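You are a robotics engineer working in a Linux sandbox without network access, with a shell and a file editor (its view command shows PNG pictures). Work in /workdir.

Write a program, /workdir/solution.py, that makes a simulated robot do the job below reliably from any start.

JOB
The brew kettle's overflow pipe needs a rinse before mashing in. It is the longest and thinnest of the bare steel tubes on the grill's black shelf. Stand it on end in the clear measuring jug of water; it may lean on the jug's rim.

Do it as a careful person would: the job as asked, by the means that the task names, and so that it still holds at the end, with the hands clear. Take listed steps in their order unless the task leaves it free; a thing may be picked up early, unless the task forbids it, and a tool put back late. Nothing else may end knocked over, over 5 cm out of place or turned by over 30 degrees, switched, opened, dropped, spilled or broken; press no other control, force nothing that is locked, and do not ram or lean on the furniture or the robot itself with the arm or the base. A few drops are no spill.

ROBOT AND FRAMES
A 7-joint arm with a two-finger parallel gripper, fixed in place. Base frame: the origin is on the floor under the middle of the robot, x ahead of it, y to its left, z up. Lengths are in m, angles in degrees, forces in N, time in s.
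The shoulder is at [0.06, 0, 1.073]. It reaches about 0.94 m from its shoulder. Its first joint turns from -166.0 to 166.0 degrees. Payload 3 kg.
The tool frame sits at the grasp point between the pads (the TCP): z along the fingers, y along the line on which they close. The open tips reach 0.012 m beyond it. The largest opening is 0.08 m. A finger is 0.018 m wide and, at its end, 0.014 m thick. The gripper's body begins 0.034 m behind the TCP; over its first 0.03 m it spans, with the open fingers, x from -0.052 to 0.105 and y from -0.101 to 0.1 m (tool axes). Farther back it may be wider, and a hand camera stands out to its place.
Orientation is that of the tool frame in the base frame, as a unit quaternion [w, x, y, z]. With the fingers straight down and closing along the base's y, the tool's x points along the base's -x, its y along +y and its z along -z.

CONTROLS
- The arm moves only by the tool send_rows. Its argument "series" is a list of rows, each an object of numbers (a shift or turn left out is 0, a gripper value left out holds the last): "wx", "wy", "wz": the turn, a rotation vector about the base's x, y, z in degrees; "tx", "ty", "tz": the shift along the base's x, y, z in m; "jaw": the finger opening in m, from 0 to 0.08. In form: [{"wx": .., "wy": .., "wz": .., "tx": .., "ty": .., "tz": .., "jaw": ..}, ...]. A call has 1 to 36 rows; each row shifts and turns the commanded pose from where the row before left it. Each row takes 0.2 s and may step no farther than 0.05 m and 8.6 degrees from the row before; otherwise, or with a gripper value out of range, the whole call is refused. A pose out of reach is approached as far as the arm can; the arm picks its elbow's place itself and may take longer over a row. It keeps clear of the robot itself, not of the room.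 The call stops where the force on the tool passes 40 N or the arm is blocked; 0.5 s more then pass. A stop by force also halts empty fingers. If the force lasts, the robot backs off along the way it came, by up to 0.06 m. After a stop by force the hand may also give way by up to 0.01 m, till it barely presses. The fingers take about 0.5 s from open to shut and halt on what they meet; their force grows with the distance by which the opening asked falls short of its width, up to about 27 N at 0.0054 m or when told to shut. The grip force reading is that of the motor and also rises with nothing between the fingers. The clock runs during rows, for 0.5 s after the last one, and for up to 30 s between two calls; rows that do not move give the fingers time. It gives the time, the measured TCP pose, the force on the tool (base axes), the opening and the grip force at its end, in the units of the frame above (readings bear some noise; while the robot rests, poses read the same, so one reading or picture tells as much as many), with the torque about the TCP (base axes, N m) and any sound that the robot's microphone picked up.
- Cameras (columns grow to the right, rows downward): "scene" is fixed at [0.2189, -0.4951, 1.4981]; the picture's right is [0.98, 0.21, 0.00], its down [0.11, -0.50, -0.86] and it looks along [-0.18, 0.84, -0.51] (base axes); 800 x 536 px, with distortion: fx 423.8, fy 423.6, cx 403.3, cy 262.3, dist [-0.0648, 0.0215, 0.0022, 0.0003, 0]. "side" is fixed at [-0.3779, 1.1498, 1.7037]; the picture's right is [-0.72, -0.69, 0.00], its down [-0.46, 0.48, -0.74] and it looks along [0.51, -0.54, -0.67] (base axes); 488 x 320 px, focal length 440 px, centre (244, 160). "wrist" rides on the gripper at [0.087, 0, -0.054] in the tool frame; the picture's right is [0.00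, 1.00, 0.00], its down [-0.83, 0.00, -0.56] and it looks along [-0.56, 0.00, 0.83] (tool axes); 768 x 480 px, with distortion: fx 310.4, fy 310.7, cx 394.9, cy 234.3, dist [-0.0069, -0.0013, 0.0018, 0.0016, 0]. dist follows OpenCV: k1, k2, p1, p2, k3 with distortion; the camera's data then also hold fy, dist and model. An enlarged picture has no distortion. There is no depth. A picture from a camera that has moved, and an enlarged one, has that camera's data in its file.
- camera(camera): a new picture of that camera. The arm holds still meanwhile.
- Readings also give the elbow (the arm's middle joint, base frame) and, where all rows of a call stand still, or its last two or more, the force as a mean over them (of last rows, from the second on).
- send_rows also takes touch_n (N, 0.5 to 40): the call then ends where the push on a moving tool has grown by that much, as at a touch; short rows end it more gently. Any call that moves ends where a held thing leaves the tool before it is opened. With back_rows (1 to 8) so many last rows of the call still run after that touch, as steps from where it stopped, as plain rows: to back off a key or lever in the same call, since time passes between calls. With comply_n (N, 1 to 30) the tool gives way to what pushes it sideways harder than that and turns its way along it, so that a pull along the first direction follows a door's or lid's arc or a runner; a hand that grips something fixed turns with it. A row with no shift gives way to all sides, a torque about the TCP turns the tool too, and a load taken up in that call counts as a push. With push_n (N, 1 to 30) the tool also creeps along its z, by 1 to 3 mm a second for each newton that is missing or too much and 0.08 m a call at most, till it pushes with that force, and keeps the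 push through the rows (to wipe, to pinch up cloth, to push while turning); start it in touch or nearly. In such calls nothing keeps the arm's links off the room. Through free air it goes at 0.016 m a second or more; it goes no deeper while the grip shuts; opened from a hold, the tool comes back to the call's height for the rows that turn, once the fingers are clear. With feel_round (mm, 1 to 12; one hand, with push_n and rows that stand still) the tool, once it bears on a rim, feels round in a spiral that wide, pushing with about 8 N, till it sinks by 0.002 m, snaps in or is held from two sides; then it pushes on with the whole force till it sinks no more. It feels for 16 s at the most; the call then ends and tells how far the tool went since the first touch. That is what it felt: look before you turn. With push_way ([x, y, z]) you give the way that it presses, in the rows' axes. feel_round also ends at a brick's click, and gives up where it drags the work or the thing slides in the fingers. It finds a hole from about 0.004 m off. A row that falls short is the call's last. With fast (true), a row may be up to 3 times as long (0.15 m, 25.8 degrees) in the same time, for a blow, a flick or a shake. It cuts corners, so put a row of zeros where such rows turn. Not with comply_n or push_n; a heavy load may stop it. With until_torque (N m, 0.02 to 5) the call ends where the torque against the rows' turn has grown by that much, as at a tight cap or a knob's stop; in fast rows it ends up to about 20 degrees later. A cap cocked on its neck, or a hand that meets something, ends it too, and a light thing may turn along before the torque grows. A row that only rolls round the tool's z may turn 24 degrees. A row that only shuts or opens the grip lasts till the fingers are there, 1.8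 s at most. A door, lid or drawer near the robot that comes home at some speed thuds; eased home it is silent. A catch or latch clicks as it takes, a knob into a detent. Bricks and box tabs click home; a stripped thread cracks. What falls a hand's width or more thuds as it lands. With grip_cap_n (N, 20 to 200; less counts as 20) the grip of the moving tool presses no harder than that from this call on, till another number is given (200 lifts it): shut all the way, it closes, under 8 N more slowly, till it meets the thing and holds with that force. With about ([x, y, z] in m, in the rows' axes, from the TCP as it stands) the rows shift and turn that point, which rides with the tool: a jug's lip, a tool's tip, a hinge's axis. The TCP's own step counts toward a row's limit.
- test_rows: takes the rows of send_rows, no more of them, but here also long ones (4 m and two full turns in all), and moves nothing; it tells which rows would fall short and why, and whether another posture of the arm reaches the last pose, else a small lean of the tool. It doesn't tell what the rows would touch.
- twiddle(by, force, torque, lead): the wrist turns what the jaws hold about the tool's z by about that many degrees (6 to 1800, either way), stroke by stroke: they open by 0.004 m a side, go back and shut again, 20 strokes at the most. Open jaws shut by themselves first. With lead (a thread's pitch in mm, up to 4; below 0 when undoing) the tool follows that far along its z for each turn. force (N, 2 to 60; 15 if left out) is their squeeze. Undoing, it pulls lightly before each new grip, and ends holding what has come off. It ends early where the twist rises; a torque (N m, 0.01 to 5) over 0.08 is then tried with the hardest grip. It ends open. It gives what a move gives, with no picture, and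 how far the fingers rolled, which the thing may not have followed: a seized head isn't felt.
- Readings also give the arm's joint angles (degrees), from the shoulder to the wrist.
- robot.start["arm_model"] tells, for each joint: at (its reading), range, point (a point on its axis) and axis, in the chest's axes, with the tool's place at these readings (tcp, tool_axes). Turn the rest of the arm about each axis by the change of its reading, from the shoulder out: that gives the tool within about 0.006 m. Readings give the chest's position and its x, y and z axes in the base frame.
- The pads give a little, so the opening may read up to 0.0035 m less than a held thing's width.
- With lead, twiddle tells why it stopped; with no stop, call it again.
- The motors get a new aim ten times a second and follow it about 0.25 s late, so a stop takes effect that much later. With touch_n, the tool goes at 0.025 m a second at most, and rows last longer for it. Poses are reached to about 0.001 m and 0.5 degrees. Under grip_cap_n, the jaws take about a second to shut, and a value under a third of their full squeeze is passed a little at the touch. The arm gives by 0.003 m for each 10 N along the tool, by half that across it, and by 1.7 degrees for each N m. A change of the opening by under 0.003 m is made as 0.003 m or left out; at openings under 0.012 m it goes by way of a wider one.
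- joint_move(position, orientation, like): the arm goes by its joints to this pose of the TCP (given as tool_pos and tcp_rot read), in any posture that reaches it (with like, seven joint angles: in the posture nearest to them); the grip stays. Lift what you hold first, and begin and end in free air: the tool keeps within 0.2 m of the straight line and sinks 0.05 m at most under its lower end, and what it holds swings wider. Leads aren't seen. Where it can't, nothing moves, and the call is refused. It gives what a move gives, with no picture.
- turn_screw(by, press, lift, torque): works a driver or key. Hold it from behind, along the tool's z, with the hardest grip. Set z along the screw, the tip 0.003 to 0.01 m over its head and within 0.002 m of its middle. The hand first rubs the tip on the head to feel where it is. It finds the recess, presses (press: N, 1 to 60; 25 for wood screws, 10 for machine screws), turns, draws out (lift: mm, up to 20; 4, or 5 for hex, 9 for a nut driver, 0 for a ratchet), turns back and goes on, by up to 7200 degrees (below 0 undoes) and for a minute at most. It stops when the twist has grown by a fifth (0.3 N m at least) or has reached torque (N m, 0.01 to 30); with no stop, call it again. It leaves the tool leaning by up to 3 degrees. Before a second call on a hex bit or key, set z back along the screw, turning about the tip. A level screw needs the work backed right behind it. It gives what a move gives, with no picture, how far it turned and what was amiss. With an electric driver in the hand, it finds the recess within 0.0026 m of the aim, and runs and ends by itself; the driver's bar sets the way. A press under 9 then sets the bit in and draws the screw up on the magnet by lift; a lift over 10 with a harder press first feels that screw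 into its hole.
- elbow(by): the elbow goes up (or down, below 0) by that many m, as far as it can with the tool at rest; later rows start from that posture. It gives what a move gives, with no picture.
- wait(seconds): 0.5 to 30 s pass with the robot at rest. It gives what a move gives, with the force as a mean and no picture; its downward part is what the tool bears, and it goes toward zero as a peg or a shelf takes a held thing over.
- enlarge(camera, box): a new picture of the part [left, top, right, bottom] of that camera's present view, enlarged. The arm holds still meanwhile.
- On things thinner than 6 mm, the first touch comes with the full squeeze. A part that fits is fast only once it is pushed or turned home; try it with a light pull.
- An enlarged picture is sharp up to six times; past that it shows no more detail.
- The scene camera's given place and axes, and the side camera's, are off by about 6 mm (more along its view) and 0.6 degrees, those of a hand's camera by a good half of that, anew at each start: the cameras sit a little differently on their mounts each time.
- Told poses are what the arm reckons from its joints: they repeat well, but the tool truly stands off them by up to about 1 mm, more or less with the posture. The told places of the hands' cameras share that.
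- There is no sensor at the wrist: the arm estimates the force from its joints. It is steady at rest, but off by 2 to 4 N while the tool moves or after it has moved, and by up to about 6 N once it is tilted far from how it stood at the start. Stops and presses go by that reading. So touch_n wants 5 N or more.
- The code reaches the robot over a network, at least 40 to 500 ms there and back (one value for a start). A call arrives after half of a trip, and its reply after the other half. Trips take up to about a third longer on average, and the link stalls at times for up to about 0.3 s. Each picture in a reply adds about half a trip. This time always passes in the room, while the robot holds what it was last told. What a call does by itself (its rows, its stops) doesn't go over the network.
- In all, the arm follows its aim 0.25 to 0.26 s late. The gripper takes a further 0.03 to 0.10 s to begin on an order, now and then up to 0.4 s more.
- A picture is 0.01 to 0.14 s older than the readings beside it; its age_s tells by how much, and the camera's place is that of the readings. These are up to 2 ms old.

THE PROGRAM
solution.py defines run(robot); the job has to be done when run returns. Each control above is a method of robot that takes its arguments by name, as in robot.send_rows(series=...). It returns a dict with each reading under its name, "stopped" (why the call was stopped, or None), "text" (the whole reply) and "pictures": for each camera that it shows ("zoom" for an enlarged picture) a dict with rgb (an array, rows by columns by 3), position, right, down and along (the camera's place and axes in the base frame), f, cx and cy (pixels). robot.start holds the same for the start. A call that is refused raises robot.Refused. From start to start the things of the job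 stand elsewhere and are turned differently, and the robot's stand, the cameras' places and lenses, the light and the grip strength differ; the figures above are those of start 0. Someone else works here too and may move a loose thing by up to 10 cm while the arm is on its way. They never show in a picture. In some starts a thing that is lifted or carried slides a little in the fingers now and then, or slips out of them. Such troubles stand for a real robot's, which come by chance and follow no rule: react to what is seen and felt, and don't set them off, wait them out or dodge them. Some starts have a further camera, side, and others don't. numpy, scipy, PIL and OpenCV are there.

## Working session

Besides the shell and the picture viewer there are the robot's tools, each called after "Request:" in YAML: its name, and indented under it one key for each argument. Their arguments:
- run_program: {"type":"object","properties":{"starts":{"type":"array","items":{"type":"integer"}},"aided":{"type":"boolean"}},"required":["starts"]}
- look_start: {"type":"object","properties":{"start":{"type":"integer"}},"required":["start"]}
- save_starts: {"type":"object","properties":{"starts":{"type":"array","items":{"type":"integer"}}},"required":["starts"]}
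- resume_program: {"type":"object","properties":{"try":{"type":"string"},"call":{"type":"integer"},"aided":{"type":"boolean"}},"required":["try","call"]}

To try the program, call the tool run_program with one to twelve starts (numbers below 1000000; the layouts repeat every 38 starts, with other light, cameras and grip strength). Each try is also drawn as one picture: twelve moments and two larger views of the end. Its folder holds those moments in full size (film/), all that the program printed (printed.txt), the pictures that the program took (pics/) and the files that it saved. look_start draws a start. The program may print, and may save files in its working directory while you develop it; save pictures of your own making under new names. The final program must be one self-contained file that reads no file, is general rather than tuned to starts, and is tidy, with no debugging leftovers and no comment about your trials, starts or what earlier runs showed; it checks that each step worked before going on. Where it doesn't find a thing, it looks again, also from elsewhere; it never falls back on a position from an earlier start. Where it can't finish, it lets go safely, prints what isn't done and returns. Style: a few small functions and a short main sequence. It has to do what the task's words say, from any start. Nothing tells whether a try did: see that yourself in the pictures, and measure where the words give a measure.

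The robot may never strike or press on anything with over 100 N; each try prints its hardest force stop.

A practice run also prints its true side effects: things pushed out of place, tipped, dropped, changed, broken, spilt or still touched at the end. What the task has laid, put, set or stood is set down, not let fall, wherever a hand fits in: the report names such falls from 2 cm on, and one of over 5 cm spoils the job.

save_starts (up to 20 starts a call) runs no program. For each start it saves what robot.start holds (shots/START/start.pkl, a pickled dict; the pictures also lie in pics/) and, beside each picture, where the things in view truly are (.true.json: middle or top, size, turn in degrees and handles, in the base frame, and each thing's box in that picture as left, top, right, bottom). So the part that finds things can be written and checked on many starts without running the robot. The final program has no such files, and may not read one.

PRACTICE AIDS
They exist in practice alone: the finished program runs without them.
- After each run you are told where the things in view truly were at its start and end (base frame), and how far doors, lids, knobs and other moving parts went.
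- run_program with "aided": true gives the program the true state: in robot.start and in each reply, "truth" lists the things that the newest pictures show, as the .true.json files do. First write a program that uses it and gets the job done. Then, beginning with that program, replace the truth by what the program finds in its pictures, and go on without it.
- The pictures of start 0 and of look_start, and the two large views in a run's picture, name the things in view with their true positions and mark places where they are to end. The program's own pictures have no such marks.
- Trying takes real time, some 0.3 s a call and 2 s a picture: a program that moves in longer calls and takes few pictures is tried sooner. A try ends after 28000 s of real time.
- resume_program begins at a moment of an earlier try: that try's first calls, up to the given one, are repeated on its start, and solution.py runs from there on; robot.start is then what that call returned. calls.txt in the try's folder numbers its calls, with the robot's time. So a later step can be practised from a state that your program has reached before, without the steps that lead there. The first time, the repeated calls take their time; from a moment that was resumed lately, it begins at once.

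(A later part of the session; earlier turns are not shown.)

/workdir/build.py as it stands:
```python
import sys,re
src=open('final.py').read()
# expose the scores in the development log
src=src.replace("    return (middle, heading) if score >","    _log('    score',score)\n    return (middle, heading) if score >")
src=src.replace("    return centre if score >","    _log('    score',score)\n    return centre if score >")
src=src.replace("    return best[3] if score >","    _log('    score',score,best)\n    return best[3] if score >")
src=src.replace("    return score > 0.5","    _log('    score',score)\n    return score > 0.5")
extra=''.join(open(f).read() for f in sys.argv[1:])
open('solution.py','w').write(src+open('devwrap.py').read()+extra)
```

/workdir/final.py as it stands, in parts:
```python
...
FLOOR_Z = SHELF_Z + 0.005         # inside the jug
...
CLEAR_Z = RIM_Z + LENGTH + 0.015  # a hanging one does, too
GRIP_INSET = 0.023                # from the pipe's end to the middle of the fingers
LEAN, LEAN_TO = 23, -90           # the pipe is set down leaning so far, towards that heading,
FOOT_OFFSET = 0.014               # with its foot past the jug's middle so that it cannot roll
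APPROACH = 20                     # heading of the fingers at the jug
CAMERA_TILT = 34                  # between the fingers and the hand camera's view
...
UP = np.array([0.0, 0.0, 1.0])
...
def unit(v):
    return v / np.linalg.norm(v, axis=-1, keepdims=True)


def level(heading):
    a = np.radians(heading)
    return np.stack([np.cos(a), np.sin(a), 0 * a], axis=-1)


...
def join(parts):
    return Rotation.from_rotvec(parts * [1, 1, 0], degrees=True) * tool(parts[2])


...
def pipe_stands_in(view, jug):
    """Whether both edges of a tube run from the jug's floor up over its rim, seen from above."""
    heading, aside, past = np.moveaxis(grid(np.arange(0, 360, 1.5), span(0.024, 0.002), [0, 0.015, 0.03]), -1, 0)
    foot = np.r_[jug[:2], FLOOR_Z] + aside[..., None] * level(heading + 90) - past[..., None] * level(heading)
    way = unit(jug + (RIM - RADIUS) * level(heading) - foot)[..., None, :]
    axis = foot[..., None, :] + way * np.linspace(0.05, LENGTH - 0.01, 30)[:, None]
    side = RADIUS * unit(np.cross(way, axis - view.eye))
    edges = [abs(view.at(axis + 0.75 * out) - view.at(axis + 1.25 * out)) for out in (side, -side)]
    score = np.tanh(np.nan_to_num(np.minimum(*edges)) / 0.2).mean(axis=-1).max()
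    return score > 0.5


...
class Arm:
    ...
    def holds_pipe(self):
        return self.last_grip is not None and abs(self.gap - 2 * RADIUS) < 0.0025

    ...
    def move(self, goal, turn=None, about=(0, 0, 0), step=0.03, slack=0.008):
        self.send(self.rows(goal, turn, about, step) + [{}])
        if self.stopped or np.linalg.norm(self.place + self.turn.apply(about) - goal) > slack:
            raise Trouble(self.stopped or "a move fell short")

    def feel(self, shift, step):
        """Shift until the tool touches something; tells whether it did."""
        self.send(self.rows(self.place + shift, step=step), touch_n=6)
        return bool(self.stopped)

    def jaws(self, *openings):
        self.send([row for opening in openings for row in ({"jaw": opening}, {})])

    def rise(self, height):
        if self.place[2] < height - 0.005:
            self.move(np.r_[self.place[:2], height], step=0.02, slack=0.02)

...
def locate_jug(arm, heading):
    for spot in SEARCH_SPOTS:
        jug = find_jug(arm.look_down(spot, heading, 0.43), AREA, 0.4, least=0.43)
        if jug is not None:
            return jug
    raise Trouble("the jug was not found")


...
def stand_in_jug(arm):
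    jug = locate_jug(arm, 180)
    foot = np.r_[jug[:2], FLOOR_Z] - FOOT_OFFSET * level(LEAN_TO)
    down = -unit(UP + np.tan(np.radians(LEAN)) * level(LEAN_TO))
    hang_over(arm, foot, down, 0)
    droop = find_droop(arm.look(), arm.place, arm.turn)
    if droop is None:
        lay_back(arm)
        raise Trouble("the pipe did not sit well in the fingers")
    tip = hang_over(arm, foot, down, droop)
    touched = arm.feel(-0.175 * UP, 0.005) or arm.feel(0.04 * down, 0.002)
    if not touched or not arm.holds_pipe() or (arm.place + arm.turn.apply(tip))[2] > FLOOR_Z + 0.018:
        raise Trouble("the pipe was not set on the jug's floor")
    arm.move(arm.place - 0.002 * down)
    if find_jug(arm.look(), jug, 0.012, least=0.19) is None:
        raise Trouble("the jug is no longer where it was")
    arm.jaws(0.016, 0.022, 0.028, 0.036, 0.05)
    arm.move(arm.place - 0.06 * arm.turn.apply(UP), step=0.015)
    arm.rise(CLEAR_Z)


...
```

Request:
run_program:
  starts: [23,80,31,41,47,6,35,54,13,48,9,17]

```text
start 23: the program ran to its end; ended at 110 s after 43 calls; force stops 0; side effects: none; picture: runs/021_start23/film.png
truly, at the start (base frame, m): overflow pipe middle [0.154, 0.638, 0.696], turned 74.0 degrees; measuring jug middle [0.245, 0.78, 0.762], turned 0.0 degrees
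truly, at the end (base frame, m): overflow pipe middle [0.214, 0.761, 0.791], turned -8.0 degrees; measuring jug middle [0.245, 0.78, 0.762], turned 0.0 degrees; pipe collar middle [0.093, 0.712, 0.699], turned -112.0 degrees; overflow inlet middle [0.133, 0.665, 0.703], turned -108.0 degrees; pipe nut middle [0.082, 0.752, 0.694], turned -90.0 degrees; paper wad middle [0.261, 0.902, 0.715], turned -70.0 degrees; bagged spring middle [0.158, 0.548, 0.701], turned -173.0 degrees; brew sheet middle [0.139, 1.001, 0.69], its own corners [[-0.007, 1.099, 0.683], [0.008, 0.884, 0.684], [0.286, 0.903, 0.69], [0.27, 1.118, 0.69]], 100% lying open; tablet middle [0.106, 1.045, 0.695], turned -92.0 degrees; mash plate middle [0.169, 0.494, 0.696], turned -90.0 degrees; spray bottle trigger middle [0.343, 0.381, 0.915], turned to -0.0 degrees (shut 0.0, open 20.0)
truly, parts that move: spray bottle trigger turns from 0 (shut) to 20 (open) degrees: -0 at the start, -0 to -0 on the way, -0 at the end; tablet button slides from 0 (shut) to 1 (open) mm: -0 at the start, -0 to -0 on the way, -0 at the end; rear lid clip turns from 0 (shut) to 148 (open) degrees: -0 at the start, -0 to -0 on the way, -0 at the end; right lid clip turns from 0 (shut) to 148 (open) degrees: -0 at the start, -0 to -0 on the way, -0 at the end
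Done: the pipe stands in the jug.

start 80: the program ran to its end; ended at 88 s after 36 calls; force stops 0; side effects: none; picture: runs/021_start80/film.png
truly, at the start (base frame, m): overflow pipe middle [0.154, 0.588, 0.696], turned 74.0 degrees; measuring jug middle [0.297, 0.735, 0.762], turned 175.0 degrees; grain bowl middle [-0.421, 0.501, 0.79], turned -75.0 degrees
truly, at the end (base frame, m): overflow pipe middle [0.309, 0.701, 0.797], turned -58.0 degrees; measuring jug middle [0.297, 0.735, 0.762], turned 175.0 degrees; paper wad middle [0.261, 0.852, 0.715], turned -70.0 degrees; overflow inlet middle [0.133, 0.615, 0.703], turned -108.0 degrees; pipe collar middle [0.094, 0.662, 0.699], turned -112.0 degrees; pipe nut middle [0.082, 0.702, 0.694], turned -90.0 degrees; bagged spring middle [0.158, 0.498, 0.701], turned -173.0 degrees; brew sheet middle [0.139, 0.951, 0.69], its own corners [[-0.007, 1.049, 0.683], [0.008, 0.834, 0.684], [0.286, 0.853, 0.69], [0.27, 1.068, 0.69]], 100% lying open; spray bottle trigger middle [0.343, 0.331, 0.915], turned to -0.0 degrees (shut 0.0, open 20.0)
truly, parts that move: spray bottle trigger turns from 0 (shut) to 20 (open) degrees: -0 at the start, -0 to -0 on the way, -0 at the end; tablet button slides from 0 (shut) to 1 (open) mm: -0 at the start, -0 to -0 on the way, -0 at the end; rear lid clip turns from 0 (shut) to 148 (open) degrees: -0 at the start, -0 to -0 on the way, -0 at the end; right lid clip turns from 0 (shut) to 148 (open) degrees: -0 at the start, -0 to -0 on the way, -0 at the end
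Done: the pipe stands in the jug.

start 31: the program ran to its end; ended at 88 s after 36 calls; force stops 0; side effects: none; picture: runs/021_start31/film.png
truly, at the start (base frame, m): overflow pipe middle [0.154, 0.638, 0.696], turned 74.0 degrees; measuring jug middle [0.245, 0.78, 0.762], turned 0.0 degrees; grain bowl middle [-0.421, 0.551, 0.79], turned -75.0 degrees
truly, at the end (base frame, m): overflow pipe middle [0.215, 0.754, 0.794], turned 3.0 degrees; measuring jug middle [0.245, 0.78, 0.762], turned 0.0 degrees; overflow inlet middle [0.133, 0.665, 0.703], turned -108.0 degrees; pipe collar middle [0.094, 0.712, 0.699], turned -112.0 degrees; pipe nut middle [0.082, 0.752, 0.694], turned -90.0 degrees; paper wad middle [0.261, 0.902, 0.715], turned -70.0 degrees; bagged spring middle [0.158, 0.548, 0.701], turned -173.0 degrees; brew sheet middle [0.139, 1.001, 0.69], its own corners [[-0.007, 1.099, 0.683], [0.008, 0.884, 0.684], [0.286, 0.903, 0.69], [0.27, 1.118, 0.69]], 100% lying open; tablet middle [0.106, 1.045, 0.695], turned -92.0 degrees; mash plate middle [0.169, 0.494, 0.696], turned -90.0 degrees; spray bottle trigger middle [0.343, 0.381, 0.915], turned to -0.0 degrees (shut 0.0, open 20.0)
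truly, parts that move: spray bottle trigger turns from 0 (shut) to 20 (open) degrees: -0 at the start, -0 to -0 on the way, -0 at the end; tablet button slides from 0 (shut) to 1 (open) mm: -0 at the start, -0 to -0 on the way, -0 at the end; rear lid clip turns from 0 (shut) to 148 (open) degrees: -0 at the start, -0 to -0 on the way, -0 at the end; right lid clip turns from 0 (shut) to 148 (open) degrees: -0 at the start, -0 to -0 on the way, -0 at the end
Done: the pipe stands in the jug.

start 41: the program ran to its end; ended at 78 s after 36 calls; force stops 0; side effects: none; picture: runs/021_start41/film.png
truly, at the start (base frame, m): overflow pipe middle [0.154, 0.638, 0.696], turned 74.0 degrees; measuring jug middle [0.292, 0.785, 0.762], turned -4.0 degrees; spray bottle trigger middle [0.343, 0.381, 0.915], turned to -0.0 degrees (shut 0.0, open 20.0); spray bottle middle [0.338, 0.345, 0.825], turned -98.0 degrees; mash plate middle [0.169, 0.494, 0.696], turned -90.0 degrees; bagged spring middle [0.158, 0.548, 0.701], turned -173.0 degrees
truly, at the end (base frame, m): overflow pipe middle [0.271, 0.754, 0.796], turned -48.0 degrees; measuring jug middle [0.292, 0.785, 0.762], turned -4.0 degrees; paper wad middle [0.261, 0.902, 0.715], turned -70.0 degrees; overflow inlet middle [0.133, 0.665, 0.703], turned -107.0 degrees; pipe collar middle [0.094, 0.712, 0.699], turned -112.0 degrees; pipe nut middle [0.082, 0.752, 0.694], turned -90.0 degrees; bagged spring middle [0.158, 0.548, 0.701], turned -173.0 degrees; brew sheet middle [0.139, 1.001, 0.69], its own corners [[-0.007, 1.099, 0.683], [0.008, 0.884, 0.684], [0.286, 0.903, 0.69], [0.27, 1.118, 0.69]], 100% lying open; spray bottle trigger middle [0.343, 0.381, 0.915], turned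 to -0.0 degrees (shut 0.0, open 20.0); tablet middle [0.106, 1.045, 0.695], turned -92.0 degrees; mash plate middle [0.169, 0.494, 0.696], turned -90.0 degrees
truly, parts that move: spray bottle trigger turns from 0 (shut) to 20 (open) degrees: -0 at the start, -0 to -0 on the way, -0 at the end; tablet button slides from 0 (shut) to 1 (open) mm: -0 at the start, -0 to -0 on the way, -0 at the end; rear lid clip turns from 0 (shut) to 148 (open) degrees: -0 at the start, -0 to -0 on the way, -0 at the end; right lid clip turns from 0 (shut) to 148 (open) degrees: -0 at the start, -0 to -0 on the way, -0 at the end
Done: the pipe stands in the jug.

start 47: the program ran to its end; ended at 79 s after 36 calls; force stops 0; side effects: none; picture: runs/021_start47/film.png
truly, at the start (base frame, m): overflow pipe middle [0.154, 0.588, 0.696], turned 74.0 degrees; measuring jug middle [0.293, 0.714, 0.762], turned -176.0 degrees; spray bottle trigger middle [0.343, 0.331, 0.915], turned to -0.0 degrees (shut 0.0, open 20.0)
truly, at the end (base frame, m): overflow pipe middle [0.302, 0.697, 0.789], turned -59.0 degrees; measuring jug middle [0.293, 0.714, 0.762], turned -176.0 degrees; paper wad middle [0.261, 0.852, 0.715], turned -70.0 degrees; overflow inlet middle [0.133, 0.615, 0.703], turned -108.0 degrees; pipe collar middle [0.093, 0.662, 0.699], turned -112.0 degrees; pipe nut middle [0.082, 0.702, 0.694], turned -90.0 degrees; spray bottle trigger middle [0.343, 0.331, 0.915], turned to -0.0 degrees (shut 0.0, open 20.0); bagged spring middle [0.158, 0.498, 0.701], turned -173.0 degrees; brew sheet middle [0.139, 0.951, 0.69], its own corners [[-0.007, 1.049, 0.683], [0.008, 0.834, 0.684], [0.286, 0.853, 0.69], [0.27, 1.068, 0.69]], 100%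 lying open; mash plate middle [0.169, 0.444, 0.696], turned -90.0 degrees
truly, parts that move: spray bottle trigger turns from 0 (shut) to 20 (open) degrees: -0 at the start, -0 to -0 on the way, -0 at the end; tablet button slides from 0 (shut) to 1 (open) mm: -0 at the start, -0 to -0 on the way, -0 at the end; rear lid clip turns from 0 (shut) to 148 (open) degrees: -0 at the start, -0 to -0 on the way, -0 at the end; right lid clip turns from 0 (shut) to 148 (open) degrees: -0 at the start, -0 to -0 on the way, -0 at the end
Done: the pipe stands in the jug.

start 6: the program ran to its end; ended at 95 s after 43 calls; force stops 0; side effects: none; picture: runs/021_start6/film.png
truly, at the start (base frame, m): overflow pipe middle [0.154, 0.588, 0.696], turned 74.0 degrees; measuring jug middle [0.275, 0.726, 0.762], turned 5.0 degrees; grain bowl middle [-0.421, 0.501, 0.79], turned -75.0 degrees
truly, at the end (base frame, m): overflow pipe middle [0.259, 0.693, 0.797], turned -48.0 degrees; measuring jug middle [0.275, 0.726, 0.762], turned 5.0 degrees; paper wad middle [0.261, 0.852, 0.715], turned -70.0 degrees; overflow inlet middle [0.133, 0.615, 0.703], turned -107.0 degrees; pipe collar middle [0.093, 0.662, 0.699], turned -112.0 degrees; pipe nut middle [0.082, 0.702, 0.694], turned -90.0 degrees; bagged spring middle [0.158, 0.498, 0.701], turned -173.0 degrees; brew sheet middle [0.139, 0.951, 0.69], its own corners [[-0.007, 1.049, 0.683], [0.008, 0.834, 0.684], [0.286, 0.853, 0.69], [0.27, 1.068, 0.69]], 100% lying open; spray bottle trigger middle [0.343, 0.331, 0.915], turned to -0.0 degrees (shut 0.0, open 20.0); mash plate middle [0.169, 0.444, 0.696], turned -90.0 degrees; tablet middle [0.106, 0.995, 0.695], turned -92.0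 degrees
truly, parts that move: spray bottle trigger turns from 0 (shut) to 20 (open) degrees: -0 at the start, -0 to -0 on the way, -0 at the end; tablet button slides from 0 (shut) to 1 (open) mm: -0 at the start, -0 to -0 on the way, -0 at the end; rear lid clip turns from 0 (shut) to 148 (open) degrees: -0 at the start, -0 to -0 on the way, -0 at the end; right lid clip turns from 0 (shut) to 148 (open) degrees: -0 at the start, -0 to -0 on the way, -0 at the end
Done: the pipe stands in the jug.

start 35: the program ran to its end; ended at 95 s after 43 calls; force stops 0; side effects: none; picture: runs/021_start35/film.png
truly, at the start (base frame, m): overflow pipe middle [0.154, 0.588, 0.696], turned 74.0 degrees; measuring jug middle [0.245, 0.73, 0.762], turned 0.0 degrees
truly, at the end (base frame, m): overflow pipe middle [0.228, 0.698, 0.797], turned -48.0 degrees; measuring jug middle [0.245, 0.73, 0.762], turned 0.0 degrees; overflow inlet middle [0.133, 0.615, 0.703], turned -107.0 degrees; pipe collar middle [0.093, 0.662, 0.699], turned -112.0 degrees; pipe nut middle [0.082, 0.702, 0.694], turned -90.0 degrees; paper wad middle [0.261, 0.852, 0.715], turned -70.0 degrees; bagged spring middle [0.158, 0.498, 0.701], turned -173.0 degrees; brew sheet middle [0.139, 0.951, 0.69], its own corners [[-0.007, 1.049, 0.683], [0.008, 0.834, 0.684], [0.286, 0.853, 0.69], [0.27, 1.068, 0.69]], 100% lying open; tablet middle [0.106, 0.995, 0.695], turned -92.0 degrees; mash plate middle [0.169, 0.444, 0.696], turned -90.0 degrees; spray bottle trigger middle [0.343, 0.331, 0.915], turned to -0.0 degrees (shut 0.0, open 20.0)
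truly, parts that move: spray bottle trigger turns from 0 (shut) to 20 (open) degrees: -0 at the start, -0 to -0 on the way, -0 at the end; tablet button slides from 0 (shut) to 1 (open) mm: -0 at the start, -0 to -0 on the way, -0 at the end; rear lid clip turns from 0 (shut) to 148 (open) degrees: -0 at the start, -0 to -0 on the way, -0 at the end; right lid clip turns from 0 (shut) to 148 (open) degrees: -0 at the start, -0 to -0 on the way, -0 at the end
Done: the pipe stands in the jug.

start 54: the program ran to its end; ended at 96 s after 43 calls; force stops 0; side effects: none; picture: runs/021_start54/film.png
truly, at the start (base frame, m): overflow pipe middle [0.104, 0.588, 0.696], turned 74.0 degrees; measuring jug middle [0.195, 0.73, 0.762], turned 0.0 degrees
truly, at the end (base frame, m): overflow pipe middle [0.18, 0.7, 0.795], turned -48.0 degrees; measuring jug middle [0.195, 0.73, 0.762], turned 0.0 degrees; overflow inlet middle [0.083, 0.615, 0.703], turned -108.0 degrees; pipe collar middle [0.043, 0.662, 0.699], turned -112.0 degrees; pipe nut middle [0.032, 0.702, 0.694], turned -90.0 degrees; paper wad middle [0.211, 0.852, 0.715], turned -70.0 degrees; bagged spring middle [0.108, 0.498, 0.701], turned -173.0 degrees; brew sheet middle [0.089, 0.951, 0.69], its own corners [[-0.057, 1.049, 0.683], [-0.042, 0.834, 0.684], [0.236, 0.853, 0.69], [0.22, 1.068, 0.69]], 100% lying open; tablet middle [0.056, 0.995, 0.695], turned -92.0 degrees; spray bottle trigger middle [0.293, 0.331, 0.915], turned to -0.0 degrees (shut 0.0, open 20.0); mash plate middle [0.119, 0.444, 0.696], turned -90.0 degrees
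truly, parts that move: spray bottle trigger turns from 0 (shut) to 20 (open) degrees: -0 at the start, -0 to -0 on the way, -0 at the end; tablet button slides from 0 (shut) to 1 (open) mm: -0 at the start, -0 to -0 on the way, -0 at the end; rear lid clip turns from 0 (shut) to 148 (open) degrees: -0 at the start, -0 to -0 on the way, -0 at the end; right lid clip turns from 0 (shut) to 148 (open) degrees: -0 at the start, -0 to -0 on the way, -0 at the end
Done: the pipe stands in the jug.

start 13: the program ran to its end; ended at 78 s after 36 calls; force stops 0; side effects: none; picture: runs/021_start13/film.png
truly, at the start (base frame, m): overflow pipe middle [0.104, 0.588, 0.696], turned 74.0 degrees; measuring jug middle [0.195, 0.73, 0.762], turned 0.0 degrees; spray bottle trigger middle [0.293, 0.331, 0.915], turned to -0.0 degrees (shut 0.0, open 20.0); spray bottle middle [0.288, 0.295, 0.825], turned -98.0 degrees; mash plate middle [0.119, 0.444, 0.696], turned -90.0 degrees; bagged spring middle [0.108, 0.498, 0.701], turned -173.0 degrees
truly, at the end (base frame, m): overflow pipe middle [0.178, 0.697, 0.797], turned -61.0 degrees; measuring jug middle [0.195, 0.73, 0.762], turned 0.0 degrees; overflow inlet middle [0.083, 0.615, 0.703], turned -108.0 degrees; pipe collar middle [0.043, 0.662, 0.699], turned -112.0 degrees; pipe nut middle [0.032, 0.702, 0.694], turned -90.0 degrees; paper wad middle [0.211, 0.852, 0.715], turned -70.0 degrees; bagged spring middle [0.108, 0.498, 0.701], turned -173.0 degrees; brew sheet middle [0.089, 0.951, 0.69], its own corners [[-0.057, 1.049, 0.683], [-0.042, 0.834, 0.684], [0.236, 0.853, 0.69], [0.22, 1.068, 0.69]], 100% lying open; tablet middle [0.056, 0.995, 0.695], turned -92.0 degrees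; mash plate middle [0.119, 0.444, 0.696], turned -90.0 degrees; spray bottle trigger middle [0.293, 0.331, 0.915], turned to -0.0 degrees (shut 0.0, open 20.0)
truly, parts that move: spray bottle trigger turns from 0 (shut) to 20 (open) degrees: -0 at the start, -0 to -0 on the way, -0 at the end; tablet button slides from 0 (shut) to 1 (open) mm: -0 at the start, -0 to -0 on the way, -0 at the end; rear lid clip turns from 0 (shut) to 148 (open) degrees: -0 at the start, -0 to -0 on the way, -0 at the end; right lid clip turns from 0 (shut) to 148 (open) degrees: -0 at the start, -0 to -0 on the way, -0 at the end
Done: the pipe stands in the jug.

start 48: the program ran to its end; ended at 87 s after 36 calls; force stops 0; side effects: none; picture: runs/021_start48/film.png
truly, at the start (base frame, m): overflow pipe middle [0.104, 0.588, 0.696], turned 74.0 degrees; measuring jug middle [0.195, 0.73, 0.762], turned 0.0 degrees; grain bowl middle [-0.471, 0.501, 0.79], turned -75.0 degrees
truly, at the end (base frame, m): overflow pipe middle [0.178, 0.706, 0.792], turned -46.0 degrees; measuring jug middle [0.195, 0.73, 0.762], turned 0.0 degrees; overflow inlet middle [0.083, 0.615, 0.703], turned -108.0 degrees; pipe collar middle [0.043, 0.662, 0.699], turned -112.0 degrees; pipe nut middle [0.032, 0.702, 0.694], turned -90.0 degrees; paper wad middle [0.211, 0.852, 0.715], turned -70.0 degrees; bagged spring middle [0.108, 0.498, 0.701], turned -173.0 degrees; brew sheet middle [0.089, 0.951, 0.69], its own corners [[-0.057, 1.049, 0.683], [-0.042, 0.834, 0.684], [0.236, 0.853, 0.69], [0.22, 1.068, 0.69]], 100% lying open; tablet middle [0.056, 0.995, 0.695], turned -92.0 degrees; mash plate middle [0.119, 0.444, 0.696], turned -90.0 degrees; spray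 bottle trigger middle [0.293, 0.331, 0.915], turned to -0.0 degrees (shut 0.0, open 20.0)
truly, parts that move: spray bottle trigger turns from 0 (shut) to 20 (open) degrees: -0 at the start, -0 to -0 on the way, -0 at the end; tablet button slides from 0 (shut) to 1 (open) mm: -0 at the start, -0 to -0 on the way, -0 at the end; rear lid clip turns from 0 (shut) to 148 (open) degrees: -0 at the start, -0 to -0 on the way, -0 at the end; right lid clip turns from 0 (shut) to 148 (open) degrees: -0 at the start, -0 to -0 on the way, -0 at the end
Done: the pipe stands in the jug.

start 9: the program ran to its end; ended at 82 s after 36 calls; force stops 0; side effects: none; picture: runs/021_start9/film.png
truly, at the start (base frame, m): overflow pipe middle [0.154, 0.588, 0.696], turned 74.0 degrees; measuring jug middle [0.294, 0.714, 0.762], turned -176.0 degrees
truly, at the end (base frame, m): overflow pipe middle [0.308, 0.683, 0.797], turned -48.0 degrees; measuring jug middle [0.294, 0.714, 0.762], turned -176.0 degrees; paper wad middle [0.261, 0.852, 0.715], turned -70.0 degrees; overflow inlet middle [0.133, 0.615, 0.703], turned -108.0 degrees; pipe collar middle [0.094, 0.662, 0.699], turned -112.0 degrees; pipe nut middle [0.082, 0.702, 0.694], turned -90.0 degrees; spray bottle trigger middle [0.343, 0.331, 0.915], turned to -0.0 degrees (shut 0.0, open 20.0); bagged spring middle [0.158, 0.498, 0.701], turned -173.0 degrees; brew sheet middle [0.139, 0.951, 0.69], its own corners [[-0.007, 1.049, 0.683], [0.008, 0.834, 0.684], [0.286, 0.853, 0.69], [0.27, 1.068, 0.69]], 100% lying open; mash plate middle [0.169, 0.444, 0.696], turned -90.0 degrees
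truly, parts that move: spray bottle trigger turns from 0 (shut) to 20 (open) degrees: -0 at the start, -0 to -0 on the way, -0 at the end; tablet button slides from 0 (shut) to 1 (open) mm: -0 at the start, -0 to -0 on the way, -0 at the end; rear lid clip turns from 0 (shut) to 148 (open) degrees: -0 at the start, -0 to -0 on the way, -0 at the end; right lid clip turns from 0 (shut) to 148 (open) degrees: -0 at the start, -0 to -0 on the way, -0 at the end
Done: the pipe stands in the jug.

start 17: the program ran to its end; ended at 80 s after 36 calls; force stops 0; side effects: none; picture: runs/021_start17/film.png
truly, at the start (base frame, m): overflow pipe middle [0.154, 0.638, 0.696], turned 74.0 degrees; measuring jug middle [0.245, 0.78, 0.762], turned 0.0 degrees; spray bottle trigger middle [0.343, 0.381, 0.915], turned to -0.0 degrees (shut 0.0, open 20.0); spray bottle middle [0.338, 0.345, 0.825], turned -98.0 degrees
truly, at the end (base frame, m): overflow pipe middle [0.219, 0.762, 0.79], turned -51.0 degrees; measuring jug middle [0.245, 0.78, 0.762], turned 0.0 degrees; pipe collar middle [0.094, 0.712, 0.699], turned -112.0 degrees; overflow inlet middle [0.133, 0.665, 0.703], turned -108.0 degrees; paper wad middle [0.261, 0.902, 0.715], turned -70.0 degrees; pipe nut middle [0.082, 0.752, 0.694], turned -90.0 degrees; bagged spring middle [0.158, 0.548, 0.701], turned -173.0 degrees; brew sheet middle [0.139, 1.001, 0.69], its own corners [[-0.007, 1.099, 0.683], [0.008, 0.884, 0.684], [0.286, 0.903, 0.69], [0.27, 1.118, 0.69]], 100% lying open; tablet middle [0.106, 1.045, 0.695], turned -92.0 degrees; mash plate middle [0.169, 0.494, 0.696], turned -90.0 degrees; spray bottle trigger middle [0.343, 0.381, 0.915], turned to -0.0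 degrees (shut 0.0, open 20.0)
truly, parts that move: spray bottle trigger turns from 0 (shut) to 20 (open) degrees: -0 at the start, -0 to -0 on the way, -0 at the end; tablet button slides from 0 (shut) to 1 (open) mm: -0 at the start, -0 to -0 on the way, -0 at the end; rear lid clip turns from 0 (shut) to 148 (open) degrees: -0 at the start, -0 to -0 on the way, -0 at the end; right lid clip turns from 0 (shut) to 148 (open) degrees: -0 at the start, -0 to -0 on the way, -0 at the end
Done: the pipe stands in the jug.
```

```bash
cd /workdir && cat > sc.py <<'E'
import sys,glob,re
for d in sorted(glob.glob(sys.argv[1])):
    t=open(d+'/log.txt').read()
    sc=re.findall(r'score (\S+)',t); dr=re.findall(r'find_droop -> (\S+)',t); j=re.findall(r'find_jug -> (\[.*\]|None)',t)
    touch=re.findall(r'stand_in_jug \S+ (\[.*?\]).*stopped',t)
    print(d[5:],' '.join('%.2f'%float(s) for s in sc),'droop',[x[:4] for x in dr],j[1:3],touch,'SHORT' if 'SHORT' in t else '')
E
python3 sc.py 'runs/021*'
```

```text
021_start13 0.80 0.97 1.00 1.00 0.78 1.17 0.42 0.74 0.92 droop ['0.88'] ['[0.179 0.729 0.835]', '[0.18  0.729 0.835]'] ['[0.174 0.663 0.88 ]'] 
021_start17 0.57 0.92 0.97 0.97 0.72 1.16 0.36 0.66 0.92 droop ['1.57'] ['[0.232 0.784 0.835]', '[0.228 0.782 0.835]'] ['[0.227 0.719 0.877]'] 
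021_start23 0.45 0.93 0.95 0.99 0.58 1.31 0.34 0.54 0.87 droop ['0.37'] ['[0.227 0.783 0.835]', '[0.224 0.779 0.835]'] ['[0.221 0.719 0.876]'] 
021_start31 0.54 0.94 0.95 0.98 0.74 1.15 0.37 0.67 0.90 droop ['-0.5'] ['[0.229 0.779 0.835]', '[0.229 0.778 0.835]'] ['[0.223 0.715 0.876]'] 
021_start35 0.72 0.92 0.98 0.98 0.77 1.23 0.39 0.71 0.97 droop ['-1.1'] ['[0.229 0.727 0.835]', '[0.236 0.73  0.835]'] ['[0.223 0.663 0.874]'] 
021_start41 0.55 0.90 0.93 0.94 0.75 1.07 0.36 0.67 0.94 droop ['1.73'] ['[0.275 0.785 0.835]', '[0.277 0.785 0.835]'] ['[0.27  0.718 0.88 ]'] 
021_start47 0.73 0.91 0.92 0.96 0.82 1.02 0.39 0.77 0.86 droop ['-0.6'] ['[0.311 0.715 0.835]', '[0.307 0.717 0.835]'] ['[0.306 0.65  0.877]'] 
021_start48 0.78 0.96 0.96 0.97 0.79 0.95 0.46 0.71 0.87 droop ['-1.3'] ['[0.181 0.728 0.835]', '[0.183 0.73  0.835]'] ['[0.175 0.664 0.875]'] 
021_start54 0.79 0.94 1.00 1.00 0.80 1.20 0.36 0.75 0.99 droop ['-1.3'] ['[0.181 0.729 0.835]', '[0.183 0.729 0.835]'] ['[0.176 0.666 0.874]'] 
021_start6 0.68 0.93 0.99 0.96 0.79 1.02 0.40 0.74 0.92 droop ['-1.2'] ['[0.26  0.725 0.835]', '[0.259 0.724 0.835]'] ['[0.255 0.661 0.876]'] 
021_start80 0.60 1.00 1.00 1.00 0.80 1.23 0.40 0.73 1.00 droop ['-0.6'] ['[0.309 0.732 0.835]', '[0.316 0.734 0.835]'] ['[0.304 0.667 0.877]'] 
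021_start9 0.76 0.88 0.96 0.94 0.81 1.16 0.38 0.76 0.94 droop ['0.02'] ['[0.311 0.715 0.835]', '[0.305 0.715 0.835]'] ['[0.306 0.649 0.878]'] 
```

```bash
cd /workdir && sed -n 24,34p runs/021_start17/calls.txt | cut -c1-200; cat > solution.py <<'E'
import numpy as np
def run(robot):
    def show(tag,r):
        t={x['name']:x for x in r.get('truth',[])}
        P=t.get('overflow pipe')
        print(tag,r.get('time'),r.get('finger_gap'),r.get('contact_force'),P and (P['centre'],P['yaw'],P['tilt'],P['foot_top_z']))
    show('start',robot.start)
    for j in (0.016,0.019,0.022,0.025,0.028,0.032,0.036,0.05):
        show(j,robot.send_rows(series=[{'jaw':j}]))
    for i in range(3): show('w',robot.wait(seconds=2))
E
```

```text
24 52.8 s camera
25 54.2 s send_rows
26 62.0 s send_rows
27 64.5 s send_rows
28 65.8 s send_rows
29 65.9 s camera
30 69.6 s send_rows
31 71.4 s send_rows
32 74.2 s send_rows
33 77.1 s send_rows
34 77.2 s camera
```

Request:
resume_program:
  try: "021_start17"
  call: 28
  aided: true

```text
start 17: the program ran to its end; ended at 83 s after 11 calls; force stops 0; side effects: none; picture: runs/022_start17/film.png
truly, at the start (base frame, m): overflow pipe middle [0.154, 0.638, 0.696], turned 74.0 degrees; measuring jug middle [0.245, 0.78, 0.762], turned 0.0 degrees; spray bottle trigger middle [0.343, 0.381, 0.915], turned to -0.0 degrees (shut 0.0, open 20.0); spray bottle middle [0.338, 0.345, 0.825], turned -98.0 degrees
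truly, at the end (base frame, m): overflow pipe middle [0.22, 0.762, 0.79], turned -52.0 degrees; measuring jug middle [0.245, 0.78, 0.762], turned 0.0 degrees; overflow inlet middle [0.133, 0.665, 0.703], turned -108.0 degrees; pipe collar middle [0.094, 0.712, 0.699], turned -112.0 degrees; bagged spring middle [0.158, 0.548, 0.701], turned -173.0 degrees; paper wad middle [0.261, 0.902, 0.715], turned -70.0 degrees; mash plate middle [0.169, 0.494, 0.696], turned -90.0 degrees; brew sheet middle [0.139, 1.001, 0.69], its own corners [[-0.007, 1.099, 0.683], [0.008, 0.884, 0.684], [0.286, 0.903, 0.69], [0.27, 1.118, 0.69]], 100% lying open; spray bottle trigger middle [0.343, 0.381, 0.915], turned to -0.0 degrees (shut 0.0, open 20.0); tablet middle [0.106, 1.045, 0.695], turned -92.0 degrees; spray bottle middle [0.338, 0.345, 0.825], turned -98.0 degrees; tablet button middle [0.007, 1.049, 0.7], slid to -0.0 (shut 0.0, open 0.001)
truly, parts that move: spray bottle trigger turns from 0 (shut) to 20 (open) degrees: -0 at the start, -0 to -0 on the way, -0 at the end; tablet button slides from 0 (shut) to 1 (open) mm: -0 at the start, -0 to -0 on the way, -0 at the end; right lid clip turns from 0 (shut) to 148 (open) degrees: -0 at the start, -0 to -0 on the way, -0 at the end
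start 65.8 0.0114 [-1.1, -0.7, -6.0] ([0.23, 0.753, 0.799], -66.0, 157, [0.694, 0.903])
0.016 67.1 0.0164 [-1.1, -0.6, -5.5] ([0.22, 0.762, 0.79], -52.0, 147, [0.693, 0.887])
0.019 67.9 0.0194 [-1.2, -0.7, -5.5] ([0.22, 0.762, 0.79], -52.0, 147, [0.693, 0.887])
0.022 69.2 0.0224 [-1.1, -0.6, -5.4] ([0.22, 0.762, 0.79], -52.0, 147, [0.693, 0.887])
0.025 70.5 0.0254 [-1.0, -0.6, -5.5] ([0.22, 0.762, 0.79], -52.0, 147, [0.693, 0.887])
0.028 71.9 0.0284 [-1.1, -0.5, -5.5] ([0.22, 0.762, 0.79], -52.0, 147, [0.693, 0.887])
0.032 73.2 0.0324 [-1.1, -0.6, -5.4] ([0.22, 0.762, 0.79], -52.0, 147, [0.693, 0.887])
0.036 74.0 0.0364 [-1.1, -0.6, -5.5] ([0.22, 0.762, 0.79], -52.0, 147, [0.693, 0.887])
0.05 75.0 0.0504 [-1.1, -0.6, -5.4] ([0.22, 0.762, 0.79], -52.0, 147, [0.693, 0.887])
w 77.7 0.0504 [-1.1, -0.6, -5.5] ([0.22, 0.762, 0.79], -52.0, 147, [0.693, 0.887])
w 80.3 0.0504 [-1.1, -0.6, -5.5] ([0.22, 0.762, 0.79], -52.0, 147, [0.693, 0.887])
w 82.9 0.0504 [-1.1, -0.5, -5.5] ([0.22, 0.762, 0.79], -52.0, 147, [0.693, 0.887])
```

```bash
cd /workdir && cat > x_rel.py <<'E'

def stand_in_jug(arm):
    locate_jug(arm,180)
    rng=np.random.default_rng(int(abs(arm.robot.start['tool_pos'][0])*1e4))
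    J=_T['measuring jug']; jug=np.array(J['centre'])-0.014*level(J['yaw'])
    out=[]
    trials=[(l,b) for l in (23,20,17,14) for b in (0,0.002)]*2
    rng.shuffle(trials)
    first=True
    for lean,back in trials:
        err=np.r_[rng.normal(0,0.003,2),0]
        off=0.14*np.tan(np.radians(lean))-0.0455
        foot=np.r_[jug[:2],FLOOR_Z]-off*level(LEAN_TO)+err
        down=-unit(UP+np.tan(np.radians(lean))*level(LEAN_TO))
        c=arm.turn.inv().apply(np.array(_T['overflow pipe']['centre'])-arm.place)
        way=unit((c-[0,0,0.004])*[1,0,1]); tip=c*[1,0,1]+0.11*way
        turn=Rotation.align_vectors([down,level(APPROACH-90)],[way,(0,1,0)],weights=[1e4,1])[0]
        if first: arm.move(foot+0.175*UP-0.015*down,turn,about=tip); first=False
        arm.move(foot-0.012*down,turn,about=tip,step=0.01)
        arm.feel(0.03*down,0.002)
        if back: arm.move(arm.place-back*down)
        P0=dict(_T['overflow pipe'])
        arm.jaws(0.016,0.022,0.028,0.036)
        P=dict(_T['overflow pipe'])
        out.append('lean %d back %g err %s foot_z %.3f -> tilt %d centre %s'%(lean,back*1000,np.round(err[:2]*1000),P0['foot_top_z'][0],180-P['tilt'],np.round((np.array(P['centre'])-jug)[:2]*1000)))
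        open('rel.txt','w').write('\n'.join(out)+'\n')
        c=arm.turn.inv().apply(np.array(P['centre'])-arm.place)
        arm.move(arm.place+arm.turn.apply([0,0,(c[2]-0.004)*1.0]))
        arm.jaws(0.028,0.02,0)
        if not arm.holds_pipe(): raise SystemError('lost')
        arm.move(arm.place-0.012*down,step=0.004)
    arm.feel(0.03*down,0.002)
    arm.jaws(0.016,0.022,0.028,0.036,0.05)
    arm.move(arm.place - 0.06 * arm.turn.apply(UP), step=0.015)
    arm.rise(CLEAR_Z)
E
python3 build.py x_rel.py
```

```text
(no output)
```

Request:
run_program:
  starts: [17,47,48,2]
  aided: true

```text
start 17: the program crashed; ended at 106 s after 48 calls; force stops 0; side effects: none; picture: runs/023_start17/film.png
truly, at the start (base frame, m): overflow pipe middle [0.154, 0.638, 0.696], turned 74.0 degrees; measuring jug middle [0.245, 0.78, 0.762], turned 0.0 degrees; spray bottle trigger middle [0.343, 0.381, 0.915], turned to -0.0 degrees (shut 0.0, open 20.0); spray bottle middle [0.338, 0.345, 0.825], turned -98.0 degrees
truly, at the end (base frame, m): overflow pipe middle [0.225, 0.76, 0.789], turned -31.0 degrees; measuring jug middle [0.244, 0.779, 0.762], turned 1.0 degrees; overflow inlet middle [0.133, 0.665, 0.703], turned -108.0 degrees; pipe collar middle [0.094, 0.712, 0.699], turned -112.0 degrees; bagged spring middle [0.158, 0.548, 0.701], turned -173.0 degrees; paper wad middle [0.261, 0.902, 0.715], turned -70.0 degrees; mash plate middle [0.169, 0.494, 0.696], turned -90.0 degrees; brew sheet middle [0.139, 1.001, 0.69], its own corners [[-0.007, 1.099, 0.683], [0.008, 0.884, 0.684], [0.286, 0.903, 0.69], [0.27, 1.118, 0.69]], 100% lying open; spray bottle trigger middle [0.343, 0.381, 0.915], turned to -0.0 degrees (shut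 0.0, open 20.0); tablet middle [0.106, 1.045, 0.695], turned -92.0 degrees; spray bottle middle [0.338, 0.345, 0.825], turned -98.0 degrees; tablet button middle [0.007, 1.049, 0.7], slid to -0.0 (shut 0.0, open 0.001)
truly, parts that move: spray bottle trigger turns from 0 (shut) to 20 (open) degrees: -0 at the start, -0 to -0 on the way, -0 at the end; tablet button slides from 0 (shut) to 1 (open) mm: -0 at the start, -0 to -0 on the way, -0 at the end; rear lid clip turns from 0 (shut) to 148 (open) degrees: -0 at the start, -0 to -0 on the way, -0 at the end; right lid clip turns from 0 (shut) to 148 (open) degrees: -0 at the start, -0 to -0 on the way, -0 at the end
Traceback (most recent call last):
  File "solution.py", line 439, in run
    try: _run(_Spy(robot))
         ~~~~^^^^^^^^^^^^^
  File "solution.py", line 397, in run
    worked(stand_in_jug, arm)
    ~~~~~~^^^^^^^^^^^^^^^^^^^
  File "solution.py", line 384, in worked
    step(arm, *args)
    ~~~~^^^^^^^^^^^^
  File "solution.py", line 470, in stand_in_jug
    if not arm.holds_pipe(): raise SystemError('lost')
                             ^^^^^^^^^^^^^^^^^^^^^^^^^
SystemError: lost

start 47: the program crashed; ended at 138 s after 68 calls; force stops 0; side effects: none; picture: runs/023_start47/film.png
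truly, at the start (base frame, m): overflow pipe middle [0.154, 0.588, 0.696], turned 74.0 degrees; measuring jug middle [0.293, 0.714, 0.762], turned -176.0 degrees; spray bottle trigger middle [0.343, 0.331, 0.915], turned to -0.0 degrees (shut 0.0, open 20.0)
truly, at the end (base frame, m): overflow pipe middle [0.303, 0.696, 0.789], turned -62.0 degrees; measuring jug middle [0.293, 0.714, 0.762], turned -176.0 degrees; overflow inlet middle [0.133, 0.615, 0.703], turned -108.0 degrees; paper wad middle [0.261, 0.852, 0.715], turned -70.0 degrees; bagged spring middle [0.158, 0.498, 0.701], turned -173.0 degrees; pipe collar middle [0.093, 0.662, 0.699], turned -112.0 degrees; pipe nut middle [0.082, 0.702, 0.694], turned -90.0 degrees; mash plate middle [0.169, 0.444, 0.696], turned -90.0 degrees; spray bottle trigger middle [0.343, 0.331, 0.915], turned to -0.0 degrees (shut 0.0, open 20.0); spray bottle middle [0.338, 0.295, 0.825], turned -98.0 degrees; brew sheet middle [0.139, 0.951, 0.69], its own corners [[-0.007, 1.049, 0.683], [0.008, 0.834, 0.684], [0.286, 0.853, 0.69], [0.27, 1.068, 0.69]], 100% lying open; tablet middle [0.106, 0.995, 0.695], turned -92.0 degrees
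truly, parts that move: spray bottle trigger turns from 0 (shut) to 20 (open) degrees: -0 at the start, -0 to -0 on the way, -0 at the end; tablet button slides from 0 (shut) to 1 (open) mm: -0 at the start, -0 to -0 on the way, -0 at the end; rear lid clip turns from 0 (shut) to 148 (open) degrees: -0 at the start, -0 to -0 on the way, -0 at the end; right lid clip turns from 0 (shut) to 148 (open) degrees: -0 at the start, -0 to -0 on the way, -0 at the end
Traceback (most recent call last):
  File "solution.py", line 439, in run
    try: _run(_Spy(robot))
         ~~~~^^^^^^^^^^^^^
  File "solution.py", line 397, in run
    worked(stand_in_jug, arm)
    ~~~~~~^^^^^^^^^^^^^^^^^^^
  File "solution.py", line 384, in worked
    step(arm, *args)
    ~~~~^^^^^^^^^^^^
  File "solution.py", line 470, in stand_in_jug
    if not arm.holds_pipe(): raise SystemError('lost')
                             ^^^^^^^^^^^^^^^^^^^^^^^^^
SystemError: lost

start 48: the program crashed; ended at 153 s after 68 calls; force stops 0; side effects: overflow pipe is still touched; picture: runs/023_start48/film.png
truly, at the start (base frame, m): overflow pipe middle [0.104, 0.588, 0.696], turned 74.0 degrees; measuring jug middle [0.195, 0.73, 0.762], turned 0.0 degrees; grain bowl middle [-0.471, 0.501, 0.79], turned -75.0 degrees
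truly, at the end (base frame, m): overflow pipe middle [0.175, 0.71, 0.789], turned -43.0 degrees; measuring jug middle [0.195, 0.728, 0.762], turned 0.0 degrees; overflow inlet middle [0.083, 0.615, 0.703], turned -108.0 degrees; pipe collar middle [0.043, 0.662, 0.699], turned -112.0 degrees; paper wad middle [0.211, 0.852, 0.715], turned -70.0 degrees; bagged spring middle [0.108, 0.498, 0.701], turned -173.0 degrees; mash plate middle [0.119, 0.444, 0.696], turned -90.0 degrees; brew sheet middle [0.089, 0.951, 0.69], its own corners [[-0.057, 1.049, 0.683], [-0.042, 0.834, 0.684], [0.236, 0.853, 0.69], [0.22, 1.068, 0.69]], 100% lying open; spray bottle trigger middle [0.293, 0.331, 0.915], turned to -0.0 degrees (shut 0.0, open 20.0); tablet middle [0.056, 0.995, 0.695], turned -92.0 degrees; spray bottle middle [0.288, 0.295, 0.825], turned -98.0 degrees; tablet button middle [-0.043, 0.999, 0.7], slid to -0.0 (shut 0.0, open 0.001)
truly, parts that move: spray bottle trigger turns from 0 (shut) to 20 (open) degrees: -0 at the start, -0 to -0 on the way, -0 at the end; tablet button slides from 0 (shut) to 1 (open) mm: -0 at the start, -0 to -0 on the way, -0 at the end; rear lid clip turns from 0 (shut) to 148 (open) degrees: -0 at the start, -0 to -0 on the way, -0 at the end; right lid clip turns from 0 (shut) to 148 (open) degrees: -0 at the start, -0 to -0 on the way, -0 at the end
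Traceback (most recent call last):
  File "solution.py", line 439, in run
    try: _run(_Spy(robot))
         ~~~~^^^^^^^^^^^^^
  File "solution.py", line 397, in run
    worked(stand_in_jug, arm)
    ~~~~~~^^^^^^^^^^^^^^^^^^^
  File "solution.py", line 384, in worked
    step(arm, *args)
    ~~~~^^^^^^^^^^^^
  File "solution.py", line 470, in stand_in_jug
    if not arm.holds_pipe(): raise SystemError('lost')
                             ^^^^^^^^^^^^^^^^^^^^^^^^^
SystemError: lost

start 2: the program crashed; ended at 125 s after 61 calls; force stops 0; side effects: none; picture: runs/023_start2/film.png
truly, at the start (base frame, m): overflow pipe middle [0.154, 0.588, 0.696], turned 74.0 degrees; measuring jug middle [0.284, 0.736, 0.762], turned 3.0 degrees
truly, at the end (base frame, m): overflow pipe middle [0.259, 0.718, 0.789], turned -65.0 degrees; measuring jug middle [0.284, 0.735, 0.762], turned 3.0 degrees; overflow inlet middle [0.133, 0.615, 0.703], turned -108.0 degrees; pipe collar middle [0.094, 0.662, 0.699], turned -112.0 degrees; bagged spring middle [0.158, 0.498, 0.701], turned -173.0 degrees; mash plate middle [0.169, 0.444, 0.696], turned -90.0 degrees; spray bottle trigger middle [0.343, 0.331, 0.915], turned to -0.0 degrees (shut 0.0, open 20.0); brew sheet middle [0.139, 0.951, 0.69], its own corners [[-0.007, 1.049, 0.683], [0.008, 0.834, 0.684], [0.286, 0.853, 0.69], [0.27, 1.068, 0.69]], 100% lying open; spray bottle middle [0.338, 0.295, 0.825], turned -98.0 degrees; tablet middle [0.106, 0.995, 0.695], turned -92.0 degrees
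truly, parts that move: spray bottle trigger turns from 0 (shut) to 20 (open) degrees: -0 at the start, -0 to -0 on the way, -0 at the end; tablet button slides from 0 (shut) to 1 (open) mm: -0 at the start, -0 to -0 on the way, -0 at the end; rear lid clip turns from 0 (shut) to 148 (open) degrees: -0 at the start, -0 to -0 on the way, -0 at the end; right lid clip turns from 0 (shut) to 148 (open) degrees: -0 at the start, -0 to -0 on the way, -0 at the end
Traceback (most recent call last):
  File "solution.py", line 439, in run
    try: _run(_Spy(robot))
         ~~~~^^^^^^^^^^^^^
  File "solution.py", line 397, in run
    worked(stand_in_jug, arm)
    ~~~~~~^^^^^^^^^^^^^^^^^^^
  File "solution.py", line 384, in worked
    step(arm, *args)
    ~~~~^^^^^^^^^^^^
  File "solution.py", line 470, in stand_in_jug
    if not arm.holds_pipe(): raise SystemError('lost')
                             ^^^^^^^^^^^^^^^^^^^^^^^^^
SystemError: lost
```

```bash
cd /workdir && for d in runs/023*; do sed "s|$| ${d:14}|" $d/rel.txt; done | sort
```

```text
lean 14 back 0 err [-4. -1.] foot_z 0.693 -> tilt 17 centre [ -6. -39.] 47
lean 14 back 2 err [ 8. -1.] foot_z 0.695 -> tilt 15 centre [  7. -41.] 48
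lean 14 back 2 err [-0.  3.] foot_z 0.695 -> tilt 19 centre [ -6. -39.] 17
lean 14 back 2 err [-1. -5.] foot_z 0.695 -> tilt 16 centre [  1. -42.] 2
lean 14 back 2 err [3. 0.] foot_z 0.696 -> tilt 18 centre [  0. -40.] 48
lean 17 back 0 err [-2. -1.] foot_z 0.693 -> tilt 20 centre [ -3. -39.] 17
lean 17 back 0 err [-3. -1.] foot_z 0.693 -> tilt 19 centre [ -6. -37.] 2
lean 17 back 0 err [1. 1.] foot_z 0.693 -> tilt 20 centre [ -2. -37.] 48
lean 17 back 2 err [ 1. -2.] foot_z 0.695 -> tilt 20 centre [  3. -38.] 47
lean 17 back 2 err [-1. -3.] foot_z 0.695 -> tilt 21 centre [ -1. -39.] 48
lean 20 back 0 err [ 5. -5.] foot_z 0.693 -> tilt 21 centre [  5. -37.] 17
lean 20 back 0 err [-3.  4.] foot_z 0.693 -> tilt 33 centre [ -1. -22.] 48
lean 20 back 0 err [-6.  2.] foot_z 0.693 -> tilt 23 centre [ -9. -33.] 47
lean 20 back 0 err [1. 1.] foot_z 0.694 -> tilt 23 centre [ -1. -35.] 2
lean 20 back 0 err [2. 2.] foot_z 0.693 -> tilt 24 centre [ -1. -33.] 47
lean 20 back 2 err [ 1. -2.] foot_z 0.694 -> tilt 22 centre [  1. -35.] 47
lean 20 back 2 err [ 1. -3.] foot_z 0.694 -> tilt 23 centre [  1. -34.] 2
lean 20 back 2 err [ 3. -3.] foot_z 0.694 -> tilt 22 centre [  3. -35.] 47
lean 20 back 2 err [-0. -0.] foot_z 0.694 -> tilt 21 centre [ -3. -37.] 17
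lean 20 back 2 err [3. 1.] foot_z 0.694 -> tilt 23 centre [ -3. -34.] 2
lean 23 back 0 err [ 1. -3.] foot_z 0.693 -> tilt 24 centre [  3. -33.] 48
lean 23 back 0 err [-6.  3.] foot_z 0.693 -> tilt 34 centre [ -9. -18.] 2
lean 23 back 2 err [ 3. -0.] foot_z 0.693 -> tilt 24 centre [  3. -33.] 47
lean 23 back 2 err [2. 3.] foot_z 0.693 -> tilt 26 centre [  2. -31.] 48
```

```bash
cd /workdir && python3 - <<'E'
s=open('final.py').read()
s=s.replace('''LEAN, LEAN_TO = 23, -90           # the pipe is set down leaning so far, towards that heading,
FOOT_OFFSET = 0.014               # with its foot past the jug's middle so that it cannot roll
''','''LEAN, LEAN_TO = 18, -90           # the pipe is set down just short of the rim, towards that heading
''')
s=s.replace("foot = np.r_[jug[:2], FLOOR_Z] - FOOT_OFFSET * level(LEAN_TO)","foot = np.r_[jug[:2], FLOOR_Z]")
open('final.py','w').write(s)
E
cat > x_wait.py <<'E'

_run0=_run
def _run(robot):
    _run0(robot)
    for i in range(2): robot.wait(seconds=20)
E
python3 build.py x_wait.py
```

```text
(no output)
```

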